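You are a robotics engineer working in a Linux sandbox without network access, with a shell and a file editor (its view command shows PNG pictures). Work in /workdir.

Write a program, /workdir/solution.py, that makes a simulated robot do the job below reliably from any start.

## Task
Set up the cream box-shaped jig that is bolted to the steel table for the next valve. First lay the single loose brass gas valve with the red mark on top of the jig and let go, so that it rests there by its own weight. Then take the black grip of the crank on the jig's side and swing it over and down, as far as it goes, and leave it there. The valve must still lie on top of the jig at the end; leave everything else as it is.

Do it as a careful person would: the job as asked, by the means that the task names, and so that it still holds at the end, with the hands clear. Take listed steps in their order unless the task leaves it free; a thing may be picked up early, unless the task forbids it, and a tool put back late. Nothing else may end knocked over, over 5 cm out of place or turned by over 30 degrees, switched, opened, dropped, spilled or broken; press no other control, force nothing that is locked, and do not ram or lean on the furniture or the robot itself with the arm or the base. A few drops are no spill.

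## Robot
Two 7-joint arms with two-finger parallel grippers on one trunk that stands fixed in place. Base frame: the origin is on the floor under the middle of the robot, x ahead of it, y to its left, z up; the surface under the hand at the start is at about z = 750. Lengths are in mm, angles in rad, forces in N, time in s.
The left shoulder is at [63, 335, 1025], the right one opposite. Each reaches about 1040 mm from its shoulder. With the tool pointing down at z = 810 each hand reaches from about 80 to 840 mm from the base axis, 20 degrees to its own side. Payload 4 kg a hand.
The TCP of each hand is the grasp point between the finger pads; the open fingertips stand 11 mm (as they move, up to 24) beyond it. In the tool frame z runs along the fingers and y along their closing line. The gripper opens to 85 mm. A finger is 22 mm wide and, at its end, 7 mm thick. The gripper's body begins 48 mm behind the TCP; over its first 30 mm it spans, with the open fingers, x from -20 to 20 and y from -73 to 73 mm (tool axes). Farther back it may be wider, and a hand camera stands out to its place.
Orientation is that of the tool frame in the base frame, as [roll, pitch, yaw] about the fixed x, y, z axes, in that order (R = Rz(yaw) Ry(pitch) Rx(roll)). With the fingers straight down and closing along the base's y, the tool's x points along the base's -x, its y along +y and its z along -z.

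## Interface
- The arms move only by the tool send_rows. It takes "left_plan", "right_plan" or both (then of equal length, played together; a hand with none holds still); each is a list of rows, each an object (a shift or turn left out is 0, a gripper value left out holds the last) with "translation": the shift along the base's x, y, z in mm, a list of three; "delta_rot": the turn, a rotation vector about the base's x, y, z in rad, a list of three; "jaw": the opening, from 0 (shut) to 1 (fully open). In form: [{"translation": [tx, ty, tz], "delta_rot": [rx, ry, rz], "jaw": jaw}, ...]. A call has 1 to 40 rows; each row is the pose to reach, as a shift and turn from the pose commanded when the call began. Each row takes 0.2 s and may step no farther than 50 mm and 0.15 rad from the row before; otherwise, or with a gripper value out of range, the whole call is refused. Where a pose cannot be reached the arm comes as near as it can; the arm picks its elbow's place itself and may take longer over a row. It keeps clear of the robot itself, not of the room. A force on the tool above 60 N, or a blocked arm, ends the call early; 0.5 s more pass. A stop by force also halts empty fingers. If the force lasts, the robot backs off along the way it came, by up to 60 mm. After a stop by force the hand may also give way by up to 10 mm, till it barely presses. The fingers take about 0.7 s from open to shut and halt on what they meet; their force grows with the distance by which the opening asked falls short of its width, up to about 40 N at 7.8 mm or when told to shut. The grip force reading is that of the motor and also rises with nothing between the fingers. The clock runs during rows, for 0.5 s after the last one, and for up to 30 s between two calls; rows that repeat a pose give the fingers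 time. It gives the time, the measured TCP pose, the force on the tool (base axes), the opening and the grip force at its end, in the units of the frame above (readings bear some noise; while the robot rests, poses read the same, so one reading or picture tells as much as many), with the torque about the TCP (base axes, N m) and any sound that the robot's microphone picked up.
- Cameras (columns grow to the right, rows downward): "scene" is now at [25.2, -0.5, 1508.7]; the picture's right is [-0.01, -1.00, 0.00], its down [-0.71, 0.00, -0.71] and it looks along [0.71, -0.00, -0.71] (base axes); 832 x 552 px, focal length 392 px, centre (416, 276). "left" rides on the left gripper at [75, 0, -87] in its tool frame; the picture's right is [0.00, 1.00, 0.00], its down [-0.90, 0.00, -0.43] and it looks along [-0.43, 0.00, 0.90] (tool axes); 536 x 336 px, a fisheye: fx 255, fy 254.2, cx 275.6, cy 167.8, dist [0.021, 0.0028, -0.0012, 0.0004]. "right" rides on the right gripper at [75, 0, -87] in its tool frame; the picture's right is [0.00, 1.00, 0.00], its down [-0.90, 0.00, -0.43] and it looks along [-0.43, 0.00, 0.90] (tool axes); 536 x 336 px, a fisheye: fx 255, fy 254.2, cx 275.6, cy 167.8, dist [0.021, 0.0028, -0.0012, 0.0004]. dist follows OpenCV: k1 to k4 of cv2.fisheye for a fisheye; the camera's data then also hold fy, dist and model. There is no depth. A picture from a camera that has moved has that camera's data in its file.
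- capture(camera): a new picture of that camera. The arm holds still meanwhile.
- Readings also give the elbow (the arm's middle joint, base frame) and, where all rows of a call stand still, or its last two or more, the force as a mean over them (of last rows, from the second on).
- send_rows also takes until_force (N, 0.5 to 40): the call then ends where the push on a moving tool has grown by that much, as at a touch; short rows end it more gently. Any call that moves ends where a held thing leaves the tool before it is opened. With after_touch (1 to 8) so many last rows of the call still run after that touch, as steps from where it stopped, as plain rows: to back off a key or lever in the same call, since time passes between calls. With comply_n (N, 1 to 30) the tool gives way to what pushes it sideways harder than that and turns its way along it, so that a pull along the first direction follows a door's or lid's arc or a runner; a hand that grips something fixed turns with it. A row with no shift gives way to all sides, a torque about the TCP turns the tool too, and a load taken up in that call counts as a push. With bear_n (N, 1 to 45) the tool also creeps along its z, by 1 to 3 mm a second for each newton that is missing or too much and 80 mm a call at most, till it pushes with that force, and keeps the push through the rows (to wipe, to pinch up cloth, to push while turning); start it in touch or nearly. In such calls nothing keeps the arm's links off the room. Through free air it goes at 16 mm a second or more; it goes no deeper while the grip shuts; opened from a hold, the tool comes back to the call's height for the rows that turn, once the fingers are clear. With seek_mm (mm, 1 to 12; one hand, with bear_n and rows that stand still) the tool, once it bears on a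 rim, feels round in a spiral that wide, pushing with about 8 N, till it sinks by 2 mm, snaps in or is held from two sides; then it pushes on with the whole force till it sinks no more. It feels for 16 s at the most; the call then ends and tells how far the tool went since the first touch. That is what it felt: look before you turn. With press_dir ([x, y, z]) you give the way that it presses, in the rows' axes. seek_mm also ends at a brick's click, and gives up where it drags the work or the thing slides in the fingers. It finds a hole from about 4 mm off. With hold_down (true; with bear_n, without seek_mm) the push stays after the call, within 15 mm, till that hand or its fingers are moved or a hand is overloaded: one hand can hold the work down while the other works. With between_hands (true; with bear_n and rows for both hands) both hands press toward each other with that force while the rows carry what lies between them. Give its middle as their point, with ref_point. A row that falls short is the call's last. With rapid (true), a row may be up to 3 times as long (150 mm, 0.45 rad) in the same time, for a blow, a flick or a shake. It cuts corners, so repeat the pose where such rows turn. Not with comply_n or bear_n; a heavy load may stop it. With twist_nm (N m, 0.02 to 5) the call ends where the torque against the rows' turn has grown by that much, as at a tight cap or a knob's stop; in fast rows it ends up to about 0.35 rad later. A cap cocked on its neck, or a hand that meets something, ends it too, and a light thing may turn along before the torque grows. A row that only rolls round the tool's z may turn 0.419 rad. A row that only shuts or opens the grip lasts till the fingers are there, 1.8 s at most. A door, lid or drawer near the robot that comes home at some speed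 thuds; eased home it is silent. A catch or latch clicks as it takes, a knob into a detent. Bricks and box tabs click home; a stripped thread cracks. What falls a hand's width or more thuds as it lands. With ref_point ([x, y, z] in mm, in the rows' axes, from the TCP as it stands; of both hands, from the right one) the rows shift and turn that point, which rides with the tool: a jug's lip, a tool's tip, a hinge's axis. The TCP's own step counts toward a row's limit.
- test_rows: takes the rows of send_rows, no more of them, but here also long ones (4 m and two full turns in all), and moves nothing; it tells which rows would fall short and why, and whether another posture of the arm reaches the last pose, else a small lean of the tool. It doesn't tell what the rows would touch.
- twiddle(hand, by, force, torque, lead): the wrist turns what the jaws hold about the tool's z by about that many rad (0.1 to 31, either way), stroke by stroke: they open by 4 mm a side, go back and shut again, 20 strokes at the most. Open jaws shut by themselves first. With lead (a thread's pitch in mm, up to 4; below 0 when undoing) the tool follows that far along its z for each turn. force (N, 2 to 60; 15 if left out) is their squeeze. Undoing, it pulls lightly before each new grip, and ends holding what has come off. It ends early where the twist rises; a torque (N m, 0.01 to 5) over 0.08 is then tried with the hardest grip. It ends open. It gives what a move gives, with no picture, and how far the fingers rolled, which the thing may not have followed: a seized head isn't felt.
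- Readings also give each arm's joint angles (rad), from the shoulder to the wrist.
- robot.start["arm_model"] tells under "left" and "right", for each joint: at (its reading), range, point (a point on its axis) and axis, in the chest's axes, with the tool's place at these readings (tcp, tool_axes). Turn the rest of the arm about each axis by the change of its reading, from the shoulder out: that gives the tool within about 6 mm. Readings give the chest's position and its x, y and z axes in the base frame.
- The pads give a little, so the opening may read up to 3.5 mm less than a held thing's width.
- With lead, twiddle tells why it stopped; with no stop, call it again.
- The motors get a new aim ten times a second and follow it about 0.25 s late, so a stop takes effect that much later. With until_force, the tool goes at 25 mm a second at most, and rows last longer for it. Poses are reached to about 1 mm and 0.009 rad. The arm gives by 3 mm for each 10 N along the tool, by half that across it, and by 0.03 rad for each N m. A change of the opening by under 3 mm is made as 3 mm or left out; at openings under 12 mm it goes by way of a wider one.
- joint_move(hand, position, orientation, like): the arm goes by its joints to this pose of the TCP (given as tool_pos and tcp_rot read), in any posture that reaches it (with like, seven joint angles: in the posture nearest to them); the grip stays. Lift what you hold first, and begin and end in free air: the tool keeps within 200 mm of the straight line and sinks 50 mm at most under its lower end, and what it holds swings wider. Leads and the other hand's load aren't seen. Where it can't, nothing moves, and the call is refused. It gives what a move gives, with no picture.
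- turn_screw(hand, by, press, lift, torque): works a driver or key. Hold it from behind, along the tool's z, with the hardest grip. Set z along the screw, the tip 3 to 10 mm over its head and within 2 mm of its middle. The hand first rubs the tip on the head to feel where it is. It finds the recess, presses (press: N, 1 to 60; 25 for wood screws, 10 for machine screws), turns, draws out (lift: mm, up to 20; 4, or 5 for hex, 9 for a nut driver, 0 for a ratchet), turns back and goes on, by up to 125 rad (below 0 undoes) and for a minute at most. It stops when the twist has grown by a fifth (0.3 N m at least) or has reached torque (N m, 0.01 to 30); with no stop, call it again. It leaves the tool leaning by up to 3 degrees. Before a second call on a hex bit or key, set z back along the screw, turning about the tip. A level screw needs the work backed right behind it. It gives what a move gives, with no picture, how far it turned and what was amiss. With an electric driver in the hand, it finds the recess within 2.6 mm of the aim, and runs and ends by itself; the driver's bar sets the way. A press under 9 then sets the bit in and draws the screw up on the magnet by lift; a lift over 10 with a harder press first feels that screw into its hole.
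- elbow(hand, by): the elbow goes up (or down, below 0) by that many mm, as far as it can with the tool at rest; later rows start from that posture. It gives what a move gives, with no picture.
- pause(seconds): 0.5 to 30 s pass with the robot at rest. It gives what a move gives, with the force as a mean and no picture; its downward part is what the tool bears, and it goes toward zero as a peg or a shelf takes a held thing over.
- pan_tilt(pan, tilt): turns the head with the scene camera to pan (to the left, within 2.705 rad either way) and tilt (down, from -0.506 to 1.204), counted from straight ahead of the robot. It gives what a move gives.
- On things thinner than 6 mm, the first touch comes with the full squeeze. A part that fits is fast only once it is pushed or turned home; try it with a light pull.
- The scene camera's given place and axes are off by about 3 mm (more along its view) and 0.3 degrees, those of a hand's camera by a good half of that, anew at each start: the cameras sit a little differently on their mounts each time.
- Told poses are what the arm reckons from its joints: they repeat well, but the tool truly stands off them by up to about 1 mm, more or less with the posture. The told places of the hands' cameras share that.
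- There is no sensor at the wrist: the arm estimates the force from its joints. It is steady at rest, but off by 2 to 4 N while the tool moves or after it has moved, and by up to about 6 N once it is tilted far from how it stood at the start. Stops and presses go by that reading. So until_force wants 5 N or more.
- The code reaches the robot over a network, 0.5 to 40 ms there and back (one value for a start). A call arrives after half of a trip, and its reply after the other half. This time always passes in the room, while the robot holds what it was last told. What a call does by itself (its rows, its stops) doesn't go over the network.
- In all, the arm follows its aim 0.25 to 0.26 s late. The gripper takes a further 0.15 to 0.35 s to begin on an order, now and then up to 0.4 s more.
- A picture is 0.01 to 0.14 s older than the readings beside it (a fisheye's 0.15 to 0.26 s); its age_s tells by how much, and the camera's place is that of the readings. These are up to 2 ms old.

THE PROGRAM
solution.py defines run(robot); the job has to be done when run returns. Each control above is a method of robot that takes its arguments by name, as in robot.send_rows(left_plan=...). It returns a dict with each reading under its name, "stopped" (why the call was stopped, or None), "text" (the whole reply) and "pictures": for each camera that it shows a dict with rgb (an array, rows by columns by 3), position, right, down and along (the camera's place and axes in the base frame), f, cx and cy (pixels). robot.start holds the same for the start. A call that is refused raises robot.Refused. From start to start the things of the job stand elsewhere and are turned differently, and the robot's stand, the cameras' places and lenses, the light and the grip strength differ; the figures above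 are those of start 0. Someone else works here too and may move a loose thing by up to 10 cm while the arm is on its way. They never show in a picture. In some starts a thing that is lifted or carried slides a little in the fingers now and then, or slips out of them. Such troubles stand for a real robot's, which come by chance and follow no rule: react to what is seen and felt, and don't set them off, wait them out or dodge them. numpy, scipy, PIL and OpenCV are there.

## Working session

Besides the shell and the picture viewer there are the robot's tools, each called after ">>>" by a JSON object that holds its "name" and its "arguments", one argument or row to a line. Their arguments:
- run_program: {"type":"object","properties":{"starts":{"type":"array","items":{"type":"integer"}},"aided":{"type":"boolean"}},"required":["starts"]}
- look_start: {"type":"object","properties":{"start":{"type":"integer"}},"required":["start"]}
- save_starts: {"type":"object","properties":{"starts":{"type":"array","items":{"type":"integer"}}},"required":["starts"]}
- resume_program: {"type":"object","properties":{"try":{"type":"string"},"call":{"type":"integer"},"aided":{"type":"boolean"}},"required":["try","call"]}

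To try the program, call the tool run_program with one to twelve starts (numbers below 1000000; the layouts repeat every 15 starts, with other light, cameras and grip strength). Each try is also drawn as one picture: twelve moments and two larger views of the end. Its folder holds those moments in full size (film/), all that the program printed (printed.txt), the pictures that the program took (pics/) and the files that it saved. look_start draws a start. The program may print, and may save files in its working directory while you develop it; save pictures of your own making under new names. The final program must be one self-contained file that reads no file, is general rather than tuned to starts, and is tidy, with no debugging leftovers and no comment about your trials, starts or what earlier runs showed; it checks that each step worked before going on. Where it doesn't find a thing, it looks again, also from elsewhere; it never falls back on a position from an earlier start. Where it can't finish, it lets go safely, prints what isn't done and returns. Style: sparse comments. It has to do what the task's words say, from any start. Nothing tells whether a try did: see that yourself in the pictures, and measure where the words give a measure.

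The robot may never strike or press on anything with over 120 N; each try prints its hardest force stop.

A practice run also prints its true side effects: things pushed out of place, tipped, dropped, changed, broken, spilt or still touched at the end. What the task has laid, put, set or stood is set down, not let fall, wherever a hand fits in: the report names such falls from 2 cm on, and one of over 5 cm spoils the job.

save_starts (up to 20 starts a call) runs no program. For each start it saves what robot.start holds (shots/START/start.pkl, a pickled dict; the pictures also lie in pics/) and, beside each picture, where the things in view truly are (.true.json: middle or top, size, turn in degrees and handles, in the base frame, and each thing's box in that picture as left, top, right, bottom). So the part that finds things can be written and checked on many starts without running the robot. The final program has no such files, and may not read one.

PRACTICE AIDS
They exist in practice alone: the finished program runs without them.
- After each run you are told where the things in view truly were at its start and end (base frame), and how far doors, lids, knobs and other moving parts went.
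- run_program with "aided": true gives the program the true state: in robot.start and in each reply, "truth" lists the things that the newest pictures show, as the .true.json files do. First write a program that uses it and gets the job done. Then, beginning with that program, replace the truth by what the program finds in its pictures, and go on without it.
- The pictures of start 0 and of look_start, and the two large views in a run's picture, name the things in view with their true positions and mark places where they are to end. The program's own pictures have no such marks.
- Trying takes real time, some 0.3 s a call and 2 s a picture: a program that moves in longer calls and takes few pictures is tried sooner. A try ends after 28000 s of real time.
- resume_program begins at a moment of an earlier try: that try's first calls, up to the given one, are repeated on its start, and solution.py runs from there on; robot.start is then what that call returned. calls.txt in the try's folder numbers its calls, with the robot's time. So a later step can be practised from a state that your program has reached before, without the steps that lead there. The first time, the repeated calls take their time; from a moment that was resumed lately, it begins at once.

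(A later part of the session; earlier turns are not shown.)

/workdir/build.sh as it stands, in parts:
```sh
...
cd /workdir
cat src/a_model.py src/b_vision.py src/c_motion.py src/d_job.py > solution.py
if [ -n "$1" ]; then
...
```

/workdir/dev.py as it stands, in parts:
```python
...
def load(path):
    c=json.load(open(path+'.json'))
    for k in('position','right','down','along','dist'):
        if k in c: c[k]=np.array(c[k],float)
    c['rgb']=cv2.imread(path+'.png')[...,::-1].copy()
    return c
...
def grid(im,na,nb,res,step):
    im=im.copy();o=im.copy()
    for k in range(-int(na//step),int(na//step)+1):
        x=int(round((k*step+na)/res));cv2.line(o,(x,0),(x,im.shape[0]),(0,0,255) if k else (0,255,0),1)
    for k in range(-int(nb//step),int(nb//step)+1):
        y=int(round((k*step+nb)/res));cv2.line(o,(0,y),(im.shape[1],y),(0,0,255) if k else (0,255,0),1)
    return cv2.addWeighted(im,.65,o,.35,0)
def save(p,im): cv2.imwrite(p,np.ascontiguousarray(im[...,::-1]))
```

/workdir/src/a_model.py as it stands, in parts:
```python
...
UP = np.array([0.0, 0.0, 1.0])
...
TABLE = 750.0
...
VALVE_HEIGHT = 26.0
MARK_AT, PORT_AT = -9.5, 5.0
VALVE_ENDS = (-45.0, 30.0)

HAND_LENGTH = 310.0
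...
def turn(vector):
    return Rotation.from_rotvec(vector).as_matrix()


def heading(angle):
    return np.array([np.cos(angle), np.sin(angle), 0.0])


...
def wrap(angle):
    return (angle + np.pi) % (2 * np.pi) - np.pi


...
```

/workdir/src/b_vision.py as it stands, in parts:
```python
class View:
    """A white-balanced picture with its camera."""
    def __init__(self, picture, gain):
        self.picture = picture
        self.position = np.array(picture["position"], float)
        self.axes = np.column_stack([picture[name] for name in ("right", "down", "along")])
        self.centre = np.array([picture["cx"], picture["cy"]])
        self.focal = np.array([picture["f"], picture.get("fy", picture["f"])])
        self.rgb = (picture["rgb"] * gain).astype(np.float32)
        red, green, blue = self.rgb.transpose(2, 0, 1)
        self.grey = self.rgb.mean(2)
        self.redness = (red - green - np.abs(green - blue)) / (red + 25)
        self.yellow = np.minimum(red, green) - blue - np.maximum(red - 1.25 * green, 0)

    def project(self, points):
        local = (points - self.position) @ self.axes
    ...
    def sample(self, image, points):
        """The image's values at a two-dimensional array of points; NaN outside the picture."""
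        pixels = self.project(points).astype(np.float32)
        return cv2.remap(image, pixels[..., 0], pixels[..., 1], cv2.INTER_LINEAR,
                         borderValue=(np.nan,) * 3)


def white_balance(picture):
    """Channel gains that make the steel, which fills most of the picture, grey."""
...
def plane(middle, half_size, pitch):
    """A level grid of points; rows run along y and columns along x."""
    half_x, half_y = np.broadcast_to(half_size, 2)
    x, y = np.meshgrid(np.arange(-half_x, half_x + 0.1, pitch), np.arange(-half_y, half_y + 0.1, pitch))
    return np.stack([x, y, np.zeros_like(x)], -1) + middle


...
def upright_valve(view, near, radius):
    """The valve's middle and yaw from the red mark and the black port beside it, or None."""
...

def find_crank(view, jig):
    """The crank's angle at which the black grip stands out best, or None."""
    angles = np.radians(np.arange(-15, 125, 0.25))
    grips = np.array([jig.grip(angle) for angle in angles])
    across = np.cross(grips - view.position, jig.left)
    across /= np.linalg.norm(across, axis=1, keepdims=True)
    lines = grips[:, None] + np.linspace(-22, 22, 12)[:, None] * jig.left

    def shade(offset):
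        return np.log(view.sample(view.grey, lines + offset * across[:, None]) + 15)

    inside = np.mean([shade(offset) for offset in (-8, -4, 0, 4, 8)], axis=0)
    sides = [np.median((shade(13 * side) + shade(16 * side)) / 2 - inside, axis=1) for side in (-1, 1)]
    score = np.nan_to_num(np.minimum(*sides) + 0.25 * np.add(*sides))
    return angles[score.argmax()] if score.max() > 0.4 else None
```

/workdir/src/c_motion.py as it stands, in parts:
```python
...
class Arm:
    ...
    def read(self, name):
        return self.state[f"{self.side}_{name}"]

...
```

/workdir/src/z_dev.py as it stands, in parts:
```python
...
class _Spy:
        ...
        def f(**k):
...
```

View /tmp/v.png

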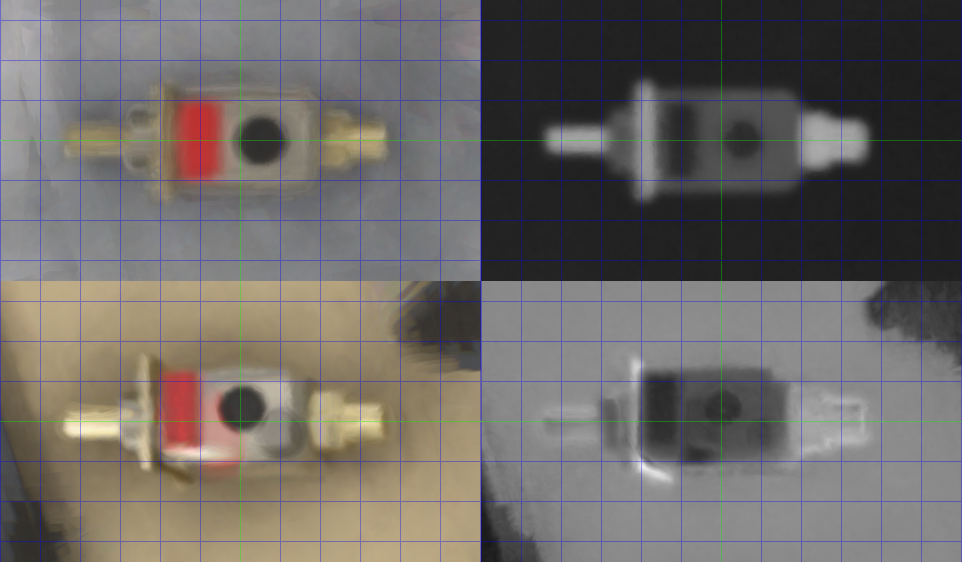

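```bash
cd /workdir && python3 - <<'E'
import re
p='src/a_model.py'; s=open(p).read()
s=s.replace("""VALVE_ENDS = (-45.0, 30.0)
""","""# Spindle, collar, flange, body and nozzle: from, to, half width and depth of yellow.
VALVE_PARTS = ((-44.0, -28.0, 3.5, 0.25), (-28.0, -21.0, 8.0, 0.08), (-21.0, -17.0, 14.0, 0.22),
               (-17.0, 19.0, 12.5, 0.08), (19.0, 36.0, 6.5, 0.25))
""")
open(p,'w').write(s)
p='src/b_vision.py'; s=open(p).read()
s=s.replace("""        self.yellow = np.minimum(red, green) - blue - np.maximum(red - 1.25 * green, 0)
""","""        self.yellow = np.minimum(red, green) - blue - np.maximum(red - 1.25 * green, 0)
        self.tint = np.clip(self.yellow / (self.grey + 20), -0.03, 0.3)
""")
s=s.replace("""def find_crank(""",'''def valve_pattern(local, ground):
    """The tints expected around a valve, less their mean, and the window in which they count."""
    x, y = local[..., 0], np.abs(local[..., 1])
    pattern = np.full(x.shape, ground)
    for start, end, half_width, tint in VALVE_PARTS:
        cover = np.clip(np.minimum(x - start, end - x) / 2 + 0.5, 0, 1) * np.clip((half_width - y) / 2 + 0.5, 0, 1)
        pattern += (tint - ground) * cover
    window = ((x + 4) / 52) ** 2 + (y / 26) ** 2 < 1
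    pattern = (pattern - pattern[window].mean()) * window
    return (pattern / np.linalg.norm(pattern)).astype(np.float32), window.astype(np.float32)


def match_valve(view, grid, ground, allowed=True):
    """The best likeness to the valve in a level grid, whichever side is up: (score, middle, yaw)."""
    tint = np.nan_to_num(view.sample(view.tint, grid), nan=ground)
    pitch = grid[0, 1, 0] - grid[0, 0, 0]
    patch = plane([0, 0, 0], pitch * np.ceil(56 / pitch), pitch)
    best = (-1.0, None, None)
    for yaw in np.radians(range(0, 360, 8)):
        pattern, window = valve_pattern(patch @ turn(UP * yaw), ground)
        total, squares = (cv2.filter2D(tint ** power, -1, window) for power in (1, 2))
        spread = np.maximum(squares - total ** 2 / window.sum(), 0) + window.sum() * 0.015 ** 2
        score = cv2.filter2D(tint, -1, pattern) / np.sqrt(spread) * allowed
        if score.max() > best[0]:
            best = (score.max(), grid[np.unravel_index(score.argmax(), score.shape)], yaw)
    return best


def fit_valve(view, middle, yaw, ground):
    """Refine a match: (score, middle, yaw)."""
    local = plane([-4, 0, 0], (52, 26), 1.0)
    pattern, window = valve_pattern(local, ground)

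    def misfit(params):
        points = np.r_[params[:2], middle[2]] + local @ turn(UP * params[2] / 30).T
        tint = np.nan_to_num(view.sample(view.tint, points), nan=ground)
        return -np.sum(tint * pattern) / np.sqrt((tint[window > 0].var() + 0.015 ** 2) * window.sum())

    start = np.r_[middle[:2], 30 * yaw]
    fit = minimize(misfit, start, method="Nelder-Mead",
                   options={"initial_simplex": start + np.vstack([np.zeros(3), 2 * np.eye(3)]), "xatol": 0.05})
    return -fit.fun, np.r_[fit.x[:2], middle[2]], wrap(fit.x[2] / 30)


def find_crank(''')
open(p,'w').write(s)
E
cat > t_valve.py <<'E'
import pickle,cv2,numpy as np,sys,glob,os,time,warnings
warnings.simplefilter('ignore')
from multiprocessing import Pool
exec(open('src/a_model.py').read()+open('src/b_vision.py').read())
np.set_printoptions(precision=1,suppress=True,linewidth=160)
def gain(run,cam):
    from dev import load
    return white_balance(load(f'{run}/pics/000_{cam}'))
def one(f):
    d=pickle.load(open(f,'rb')); v=d['truth'].get('red-dot gas valve')
    if d['cam']!='right' or not v or not(v['centre'][2]<768 and v['centre'][2]>700 or 960<v['centre'][2]<972): return
    V=View(d['pic'],gain(os.path.dirname(f),'right')); c=np.array(v['centre'],float); dist=np.linalg.norm(V.position-c)
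    if not 125<dist<400: return
    yaw=np.radians(v['yaw']); c=c+4*heading(yaw); top=c[2]>900; c[2]=968 if top else 763
    px=V.project(c)
    if not(30<px[0]<506 and 20<px[1]<300): return
    ground=0.19 if top else 0.0
    t=time.time(); G=plane(c+[20,-15,0],110 if top else 200,2.0)
    s,m,y=match_valve(V,G,ground); s2,m,y=fit_valve(V,m,y,ground); t=time.time()-t
    other=match_valve(V,G,ground,np.linalg.norm(G-c,axis=-1)>45)[0]
    u=upright_valve(V,c,60)
    e=lambda m,y:np.r_[((m-c)@turn(UP*yaw))[:2],np.degrees(wrap(y-yaw))]
    return f[5:-4],int(top),v['tilt'],int(dist),s2,other,e(m,y),None if u is None else e(*u),t
if __name__=='__main__':
    R=[r for r in Pool(os.cpu_count()).map(one,sorted(sum([glob.glob(f'runs/{a}*/cap*.pkl') for a in sys.argv[1:]],[]))) if r]
    for top in(0,1):
        Q=[r for r in R if r[1]==top]; E=np.array([r[6] for r in Q]); S=np.array([r[4] for r in Q]); O=np.array([r[5] for r in Q])
        print('top',top,len(Q),'score',np.percentile(S,[0,5,50,100])*100,'other',np.percentile(O,[50,95,100])*100,'err med',np.median(E,0),'p90',np.percentile(abs(E),90,axis=0),'t',Q[0][-1])
        U=np.array([r[7] for r in Q if r[7] is not None]); print('   upright',len(U),np.median(U,0),np.percentile(abs(U),90,axis=0))
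        for r in Q:
            if r[4]<0.62 or abs(r[6]).max()>6 or r[2]>5 or (r[7] is None or abs(r[7]).max()>7): print('  ',r[0],'t',r[2],'d',r[3],round(r[4],2),round(float(r[5]),2),r[6],r[7])
E
nproc; python3 t_valve.py 006 007 008
```

```text
2
top 0 91 score [52.6 72.9 85.7 90.6] other [53.3 61.9 65.9] err med [-0.1  0.8 -0.1] p90 [3.3 3.  1.2] t 0.3096339702606201
   upright 75 [ 0.1  0.6 -0.3] [2.8 3.1 2.4]
   007_start9/cap030 t 10 d 241 0.68 0.49 [1.5 0.3 0.4] [ 1.2 -1.2 -3.9]
   007_start9/cap033 t 10 d 179 0.83 0.47 [1.2 0.9 0.1] [ 0.5 -1.2 -0.3]
   007_start9/cap036 t 10 d 182 0.81 0.53 [-0.8  1.3  0.2] [ 0. -1.  0.]
   007_start9/cap039 t 10 d 176 0.73 0.52 [ 1.4  0.8 -0.2] [  1.    0.5 -19.6]
   007_start9/cap042 t 10 d 178 0.84 0.51 [1.4 1.2 0.3] [ 0.5 -1.2 -0.3]
   007_start9/cap045 t 10 d 175 0.73 0.53 [ 1.5  1.1 -0.3] [  1.4   1.  -18.7]
   007_start9/cap051 t 10 d 241 0.69 0.53 [1.5 0.3 0.6] [ 1.2 -1.  -4.3]
   007_start9/cap054 t 10 d 180 0.83 0.48 [1. 1. 0.] [ 0.3 -1.1  0.6]
   007_start9/cap058 t 10 d 125 0.79 0.58 [ 2.4  1.1 -0.4] None
   008_start12/cap055 t 90 d 248 0.9 0.54 [-3.3  0.1  1.1] None
   008_start12/cap058 t 90 d 181 0.9 0.62 [-2.3  0.7  1. ] None
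   008_start12/cap062 t 90 d 129 0.89 0.59 [-4.1  0.5  0.9] None
   008_start12/cap077 t 90 d 243 0.9 0.58 [-1.9  0.5 -1.6] None
   008_start12/cap080 t 90 d 181 0.89 0.56 [-1.5  0.  -1.4] None
   008_start12/cap084 t 90 d 128 0.85 0.58 [-4.7 -0.4 -1.1] None
   008_start3/cap055 t 90 d 245 0.91 0.59 [ 1.8 -0.2 -1. ] None
   008_start3/cap058 t 90 d 182 0.89 0.57 [ 2.   0.2 -1.4] None
   008_start3/cap062 t 90 d 129 0.86 0.6 [ 3.5  0.4 -1.9] None
   008_start3/cap077 t 90 d 304 0.87 0.47 [2.4 2.3 1.3] None
   008_start3/cap081 t 90 d 181 0.9 0.54 [1.3 1.9 1.3] None
   008_start3/cap085 t 90 d 129 0.88 0.5 [-0.8  1.6  1. ] None
   008_start5/cap014 t 0 d 192 0.53 0.52 [-128.4  -16.6  141.3] [-14.2   3.4 118.5]
   008_start5/cap097 t 90 d 243 0.89 0.6 [-1.6  2.  -0.3] None
   008_start5/cap100 t 90 d 181 0.89 0.54 [ 0.5  1.2 -0. ] None
   008_start5/cap104 t 90 d 129 0.87 0.56 [-1.   0.5  0.1] None
top 1 28 score [29.  43.2 80.2 83.8] other [57.7 65.8 69.6] err med [-0.8  1.2  3.1] p90 [19.3 92.6 66.1] t 0.22760248184204102
   upright 21 [0.3 0.5 0.6] [2.3 3.7 1.3]
   006_start2/cap031 t 0 d 253 0.79 0.57 [6.2 0.3 1.4] [ 1.8 -0.8  0.6]
   007_start0/cap036 t 0 d 303 0.54 0.54 [ 46.2  92.1 133.3] None
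   007_start1/cap030 t 0 d 252 0.8 0.58 [-6.3 -3.6  3.2] [-2.3 -1.7  1.2]
   007_start1/cap073 t 0 d 252 0.81 0.58 [-6.2 -3.7  3.8] [-2.3 -1.7  0.5]
   007_start11/cap040 t 0 d 312 0.49 0.49 [-27.6  93.6 116.1] None
   007_start4/cap037 t 0 d 302 0.57 0.56 [ 15.7  67.3 137.8] None
   007_start7/cap036 t 0 d 303 0.29 0.67 [  14.1 -165.6    8.1] None
   007_start9/cap081 t 0 d 315 0.4 0.56 [-43.2 180.3 -44.6] None
   008_start12/cap100 t 90 d 244 0.84 0.7 [ 0.6  2.2 -1.6] None
   008_start3/cap100 t 90 d 253 0.78 0.57 [1.4 0.2 1.7] None
```

```bash
cd /workdir && cat > t_scene2.py <<'E'
import pickle,cv2,numpy as np,sys,glob,os,time,warnings
warnings.simplefilter('ignore')
from multiprocessing import Pool
from dev import load,save
exec(open('src/a_model.py').read()+open('src/b_vision.py').read())
np.set_printoptions(precision=1,suppress=True,linewidth=160)
def changes(view, before, jig):
    """Middles of things that have newly come to lie on the table, plainest first."""
    grid = plane([640, -100, TABLE + VALVE_HEIGHT / 2], (400, 560), 2.5)
    def detail(v):
        rgb = np.sqrt(np.nan_to_num(v.sample(v.rgb, grid)) + 10)
        return cv2.GaussianBlur(rgb, (0, 0), 0.8) - cv2.GaussianBlur(rgb, (0, 0), 4)
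    now, then = detail(view), detail(before)
    fresh = np.minimum(np.abs(now - then), np.abs(now)).mean(2)
    fresh = cv2.GaussianBlur(fresh, (0, 0), 6)
    peaks = np.argwhere(fresh == ndimage.maximum_filter(fresh, 31))
    peaks = sorted(peaks, key=lambda p: -fresh[tuple(p)])
    return [(fresh[tuple(p)],grid[tuple(p)]) for p in peaks[:4]]
def one(run):
    g=white_balance(load(f'{run}/pics/000_scene')); first=None; out=[]
    for f in sorted(glob.glob(run+'/cap*.pkl')):
        d=pickle.load(open(f,'rb')); v=d['truth'].get('red-dot gas valve')
        if d['cam']!='scene' or not v: continue
        V=View(d['pic'],g); c=np.array(v['centre'],float)
        if not 700<c[2]<770: continue
        G=plane([640,-100,763],(400,560),2.5)
        near=np.linalg.norm(G-c,axis=-1)<45
        t=time.time()
        s,m,y=match_valve(V,G,0.0,near); o,mo,_=match_valve(V,G,0.0,~near); t=time.time()-t
        ch='' if first is None else [(round(float(a),2),int(np.linalg.norm(b-c))) for a,b in changes(V,first,None)]
        out.append(f"{f[5:-4]} t{v['tilt']} s {s:.2f} err {(m-c)[:2]} other {o:.2f} {mo[:2]} {ch}")
        first=first or V
    return '\n'.join(out)
if __name__=='__main__':
    print('\n'.join(Pool(2).map(one,sorted(sum([glob.glob(f'runs/{a}*') for a in sys.argv[1:]],[])))))
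E
python3 t_scene2.py 007 008
```

```text
007_start0/cap005 t0 s 0.64 err [7.5 6. ] other 0.56 [ 432.5 -127.5] 
007_start1/cap005 t0 s 0.72 err [-2.  -0.5] other 0.58 [ 672.5 -575. ] 
007_start10/cap005 t0 s 0.60 err [-2.5  4.5] other 0.58 [ 432.5 -127.5] 
007_start11/cap005 t0 s 0.65 err [ 7.  -0.5] other 0.57 [ 432.5 -202.5] 
007_start12/cap005 t0 s 0.57 err [-1.5  9.5] other 0.60 [ 717.5 -585. ] 
007_start3/cap005 t0 s 0.66 err [-3.  3.] other 0.58 [ 427.5 -175. ] 
007_start4/cap005 t0 s 0.57 err [ 5.5 -7.5] other 0.56 [ 435. -160.] 
007_start5/cap005 t0 s 0.68 err [ 0.  -2.5] other 0.58 [ 810. -590.] 
007_start5/cap022 t0 s 0.69 err [-1.5 -3. ] other 0.59 [ 430.  -127.5] [(0.51, 4), (0.12, 539), (0.1, 602), (0.1, 647)]
007_start5/cap039 t90 s 0.75 err [-3.5 -1. ] other 0.58 [ 430.  -127.5] [(0.49, 7), (0.11, 655), (0.1, 490), (0.1, 408)]
007_start5/cap042 t90 s 0.74 err [-3.5 -1. ] other 0.58 [ 430.  -127.5] [(0.49, 7), (0.1, 658), (0.1, 553), (0.09, 551)]
007_start5/cap045 t90 s 0.75 err [-3.5 -1. ] other 0.58 [ 430.  -127.5] [(0.49, 7), (0.11, 549), (0.1, 656), (0.09, 491)]
007_start5/cap048 t90 s 0.74 err [-3.5 -1. ] other 0.59 [ 430.  -127.5] [(0.48, 7), (0.1, 656), (0.1, 426), (0.1, 490)]
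007_start6/cap005 t0 s 0.63 err [-1.5  7. ] other 0.56 [ 675.  -627.5] 
007_start7/cap005 t0 s 0.61 err [ 4.  -2.5] other 0.56 [ 435.  -102.5] 
007_start8/cap005 t0 s 0.62 err [-2.5  6. ] other 0.57 [ 432.5 -227.5] 
007_start9/cap005 t0 s 0.64 err [-2.5  3. ] other 0.59 [ 682.5 -585. ] 
007_start9/cap027 t10 s 0.57 err [-0.5  3.5] other 0.57 [ 680.  -582.5] [(0.77, 8), (0.12, 658), (0.12, 678), (0.1, 426)]
007_start9/cap048 t10 s 0.57 err [-0.5  3.5] other 0.57 [ 680.  -582.5] [(0.75, 8), (0.11, 302), (0.11, 413), (0.11, 424)]
008_start12/cap005 t0 s 0.57 err [-1.5  9.5] other 0.60 [ 717.5 -585. ] 
008_start12/cap008 t0 s 0.57 err [-1.5  9.5] other 0.61 [ 717.5 -585. ] [(0.21, 509), (0.11, 310), (0.09, 252), (0.09, 617)]
008_start12/cap030 t0 s 0.52 err [0.5 9. ] other 0.60 [375.  -22.5] [(0.88, 17), (0.22, 538), (0.18, 571), (0.17, 564)]
008_start12/cap052 t90 s 0.63 err [ 2.5 12.5] other 0.60 [377.5 -22.5] [(0.74, 23), (0.18, 562), (0.16, 501), (0.16, 534)]
008_start12/cap074 t90 s 0.68 err [ 0.5 12.5] other 0.63 [375.  -22.5] [(1.12, 19), (0.19, 682), (0.16, 614), (0.16, 530)]
008_start3/cap005 t0 s 0.64 err [-8.   5.5] other 0.56 [ 672.5 -575. ] 
008_start3/cap008 t0 s 0.64 err [-5.5  3. ] other 0.57 [ 430. -175.] [(0.08, 370), (0.08, 677), (0.07, 364), (0.07, 406)]
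008_start3/cap030 t0 s 0.64 err [-7.   7.5] other 0.58 [ 672.5 -575. ] [(1.13, 4), (0.27, 752), (0.25, 842), (0.24, 752)]
008_start3/cap052 t90 s 0.67 err [-5.5  4. ] other 0.56 [ 672.5 -575. ] [(0.66, 20), (0.29, 695), (0.27, 699), (0.27, 788)]
008_start3/cap074 t90 s 0.68 err [-3.   3.5] other 0.56 [ 430. -175.] [(0.78, 27), (0.27, 771), (0.26, 886), (0.25, 787)]
008_start5/cap005 t0 s 0.68 err [ 0.  -2.5] other 0.58 [ 810. -590.] 
008_start5/cap008 t0 s 0.67 err [ 0.  -2.5] other 0.58 [ 430.  -127.5] [(0.1, 545), (0.1, 548), (0.09, 641), (0.09, 698)]
008_start5/cap030 t0 s 0.67 err [-0.5 -1. ] other 0.58 [ 430.  -127.5] [(0.76, 3), (0.48, 777), (0.39, 673), (0.38, 753)]
008_start5/cap059 t0 s 0.66 err [3.5 0. ] other 0.58 [ 430.  -127.5] [(0.7, 11), (0.41, 724), (0.31, 604), (0.31, 698)]
008_start5/cap094 t90 s 0.76 err [ 7. -2.] other 0.58 [ 430.  -127.5] [(0.63, 19), (0.4, 692), (0.31, 575), (0.3, 667)]
```

```bash
cd /workdir && cat > /tmp/v.py <<'E'
import pickle,cv2,numpy as np,sys,glob,os,warnings
warnings.simplefilter('ignore')
sys.path.insert(0,'/workdir')
from dev import save,load
exec(open('src/a_model.py').read()+open('src/b_vision.py').read())
ims=[]
for run in sorted(glob.glob('runs/00[78]_*')):
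    g=white_balance(load(f'{run}/pics/000_right'));n=0
    for f in sorted(glob.glob(run+'/cap*.pkl')):
        d=pickle.load(open(f,'rb')); v=d['truth'].get('red-dot gas valve')
        if d['cam']!='right' or not v or not 755<v['centre'][2]<770: continue
        V=View(d['pic'],g); c=np.array(v['centre'],float); dist=np.linalg.norm(V.position-c)
        if not 165<dist<200: continue
        n+=1
        if n>(3 if run.endswith('9') else 1) and '008' not in run: continue
        yaw=np.radians(v['yaw']); s,m,y=fit_valve(V,np.r_[c[:2]+4*heading(yaw)[:2],763],yaw,0.)
        if s<.6: continue
        G=m-10*UP+plane([0,0,0],60,0.5)@turn(UP*y).T
        im=np.clip(np.nan_to_num(V.sample(V.rgb,G)),0,255).astype(np.uint8)
        L=np.log(np.nan_to_num(V.sample(V.grey,G))+20); H=np.abs(cv2.GaussianBlur(L,(0,0),1.6)-cv2.GaussianBlur(L,(0,0),5))
        zs=[H[a:b,120-30:120+30].max() for a,b in((120-64,120-36),(120+36,120+64))]
        for a,b in((120-64,120-36),(120+36,120+64)): cv2.rectangle(im,(90,a),(150,b),(0,255,0),1)
        cv2.putText(im,f[5:-4].replace('start','').replace('cap','')+f" {zs[0]:.2f} {zs[1]:.2f}",(2,14),0,.5,(255,0,0),1)
        ims.append(im)
print(len(ims))
while len(ims)%6: ims.append(ims[0]*0)
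save('/tmp/v.png',np.vstack([np.hstack(ims[i:i+6]) for i in range(0,len(ims),6)]))
E
python3 /tmp/v.py
```

```text
25
```

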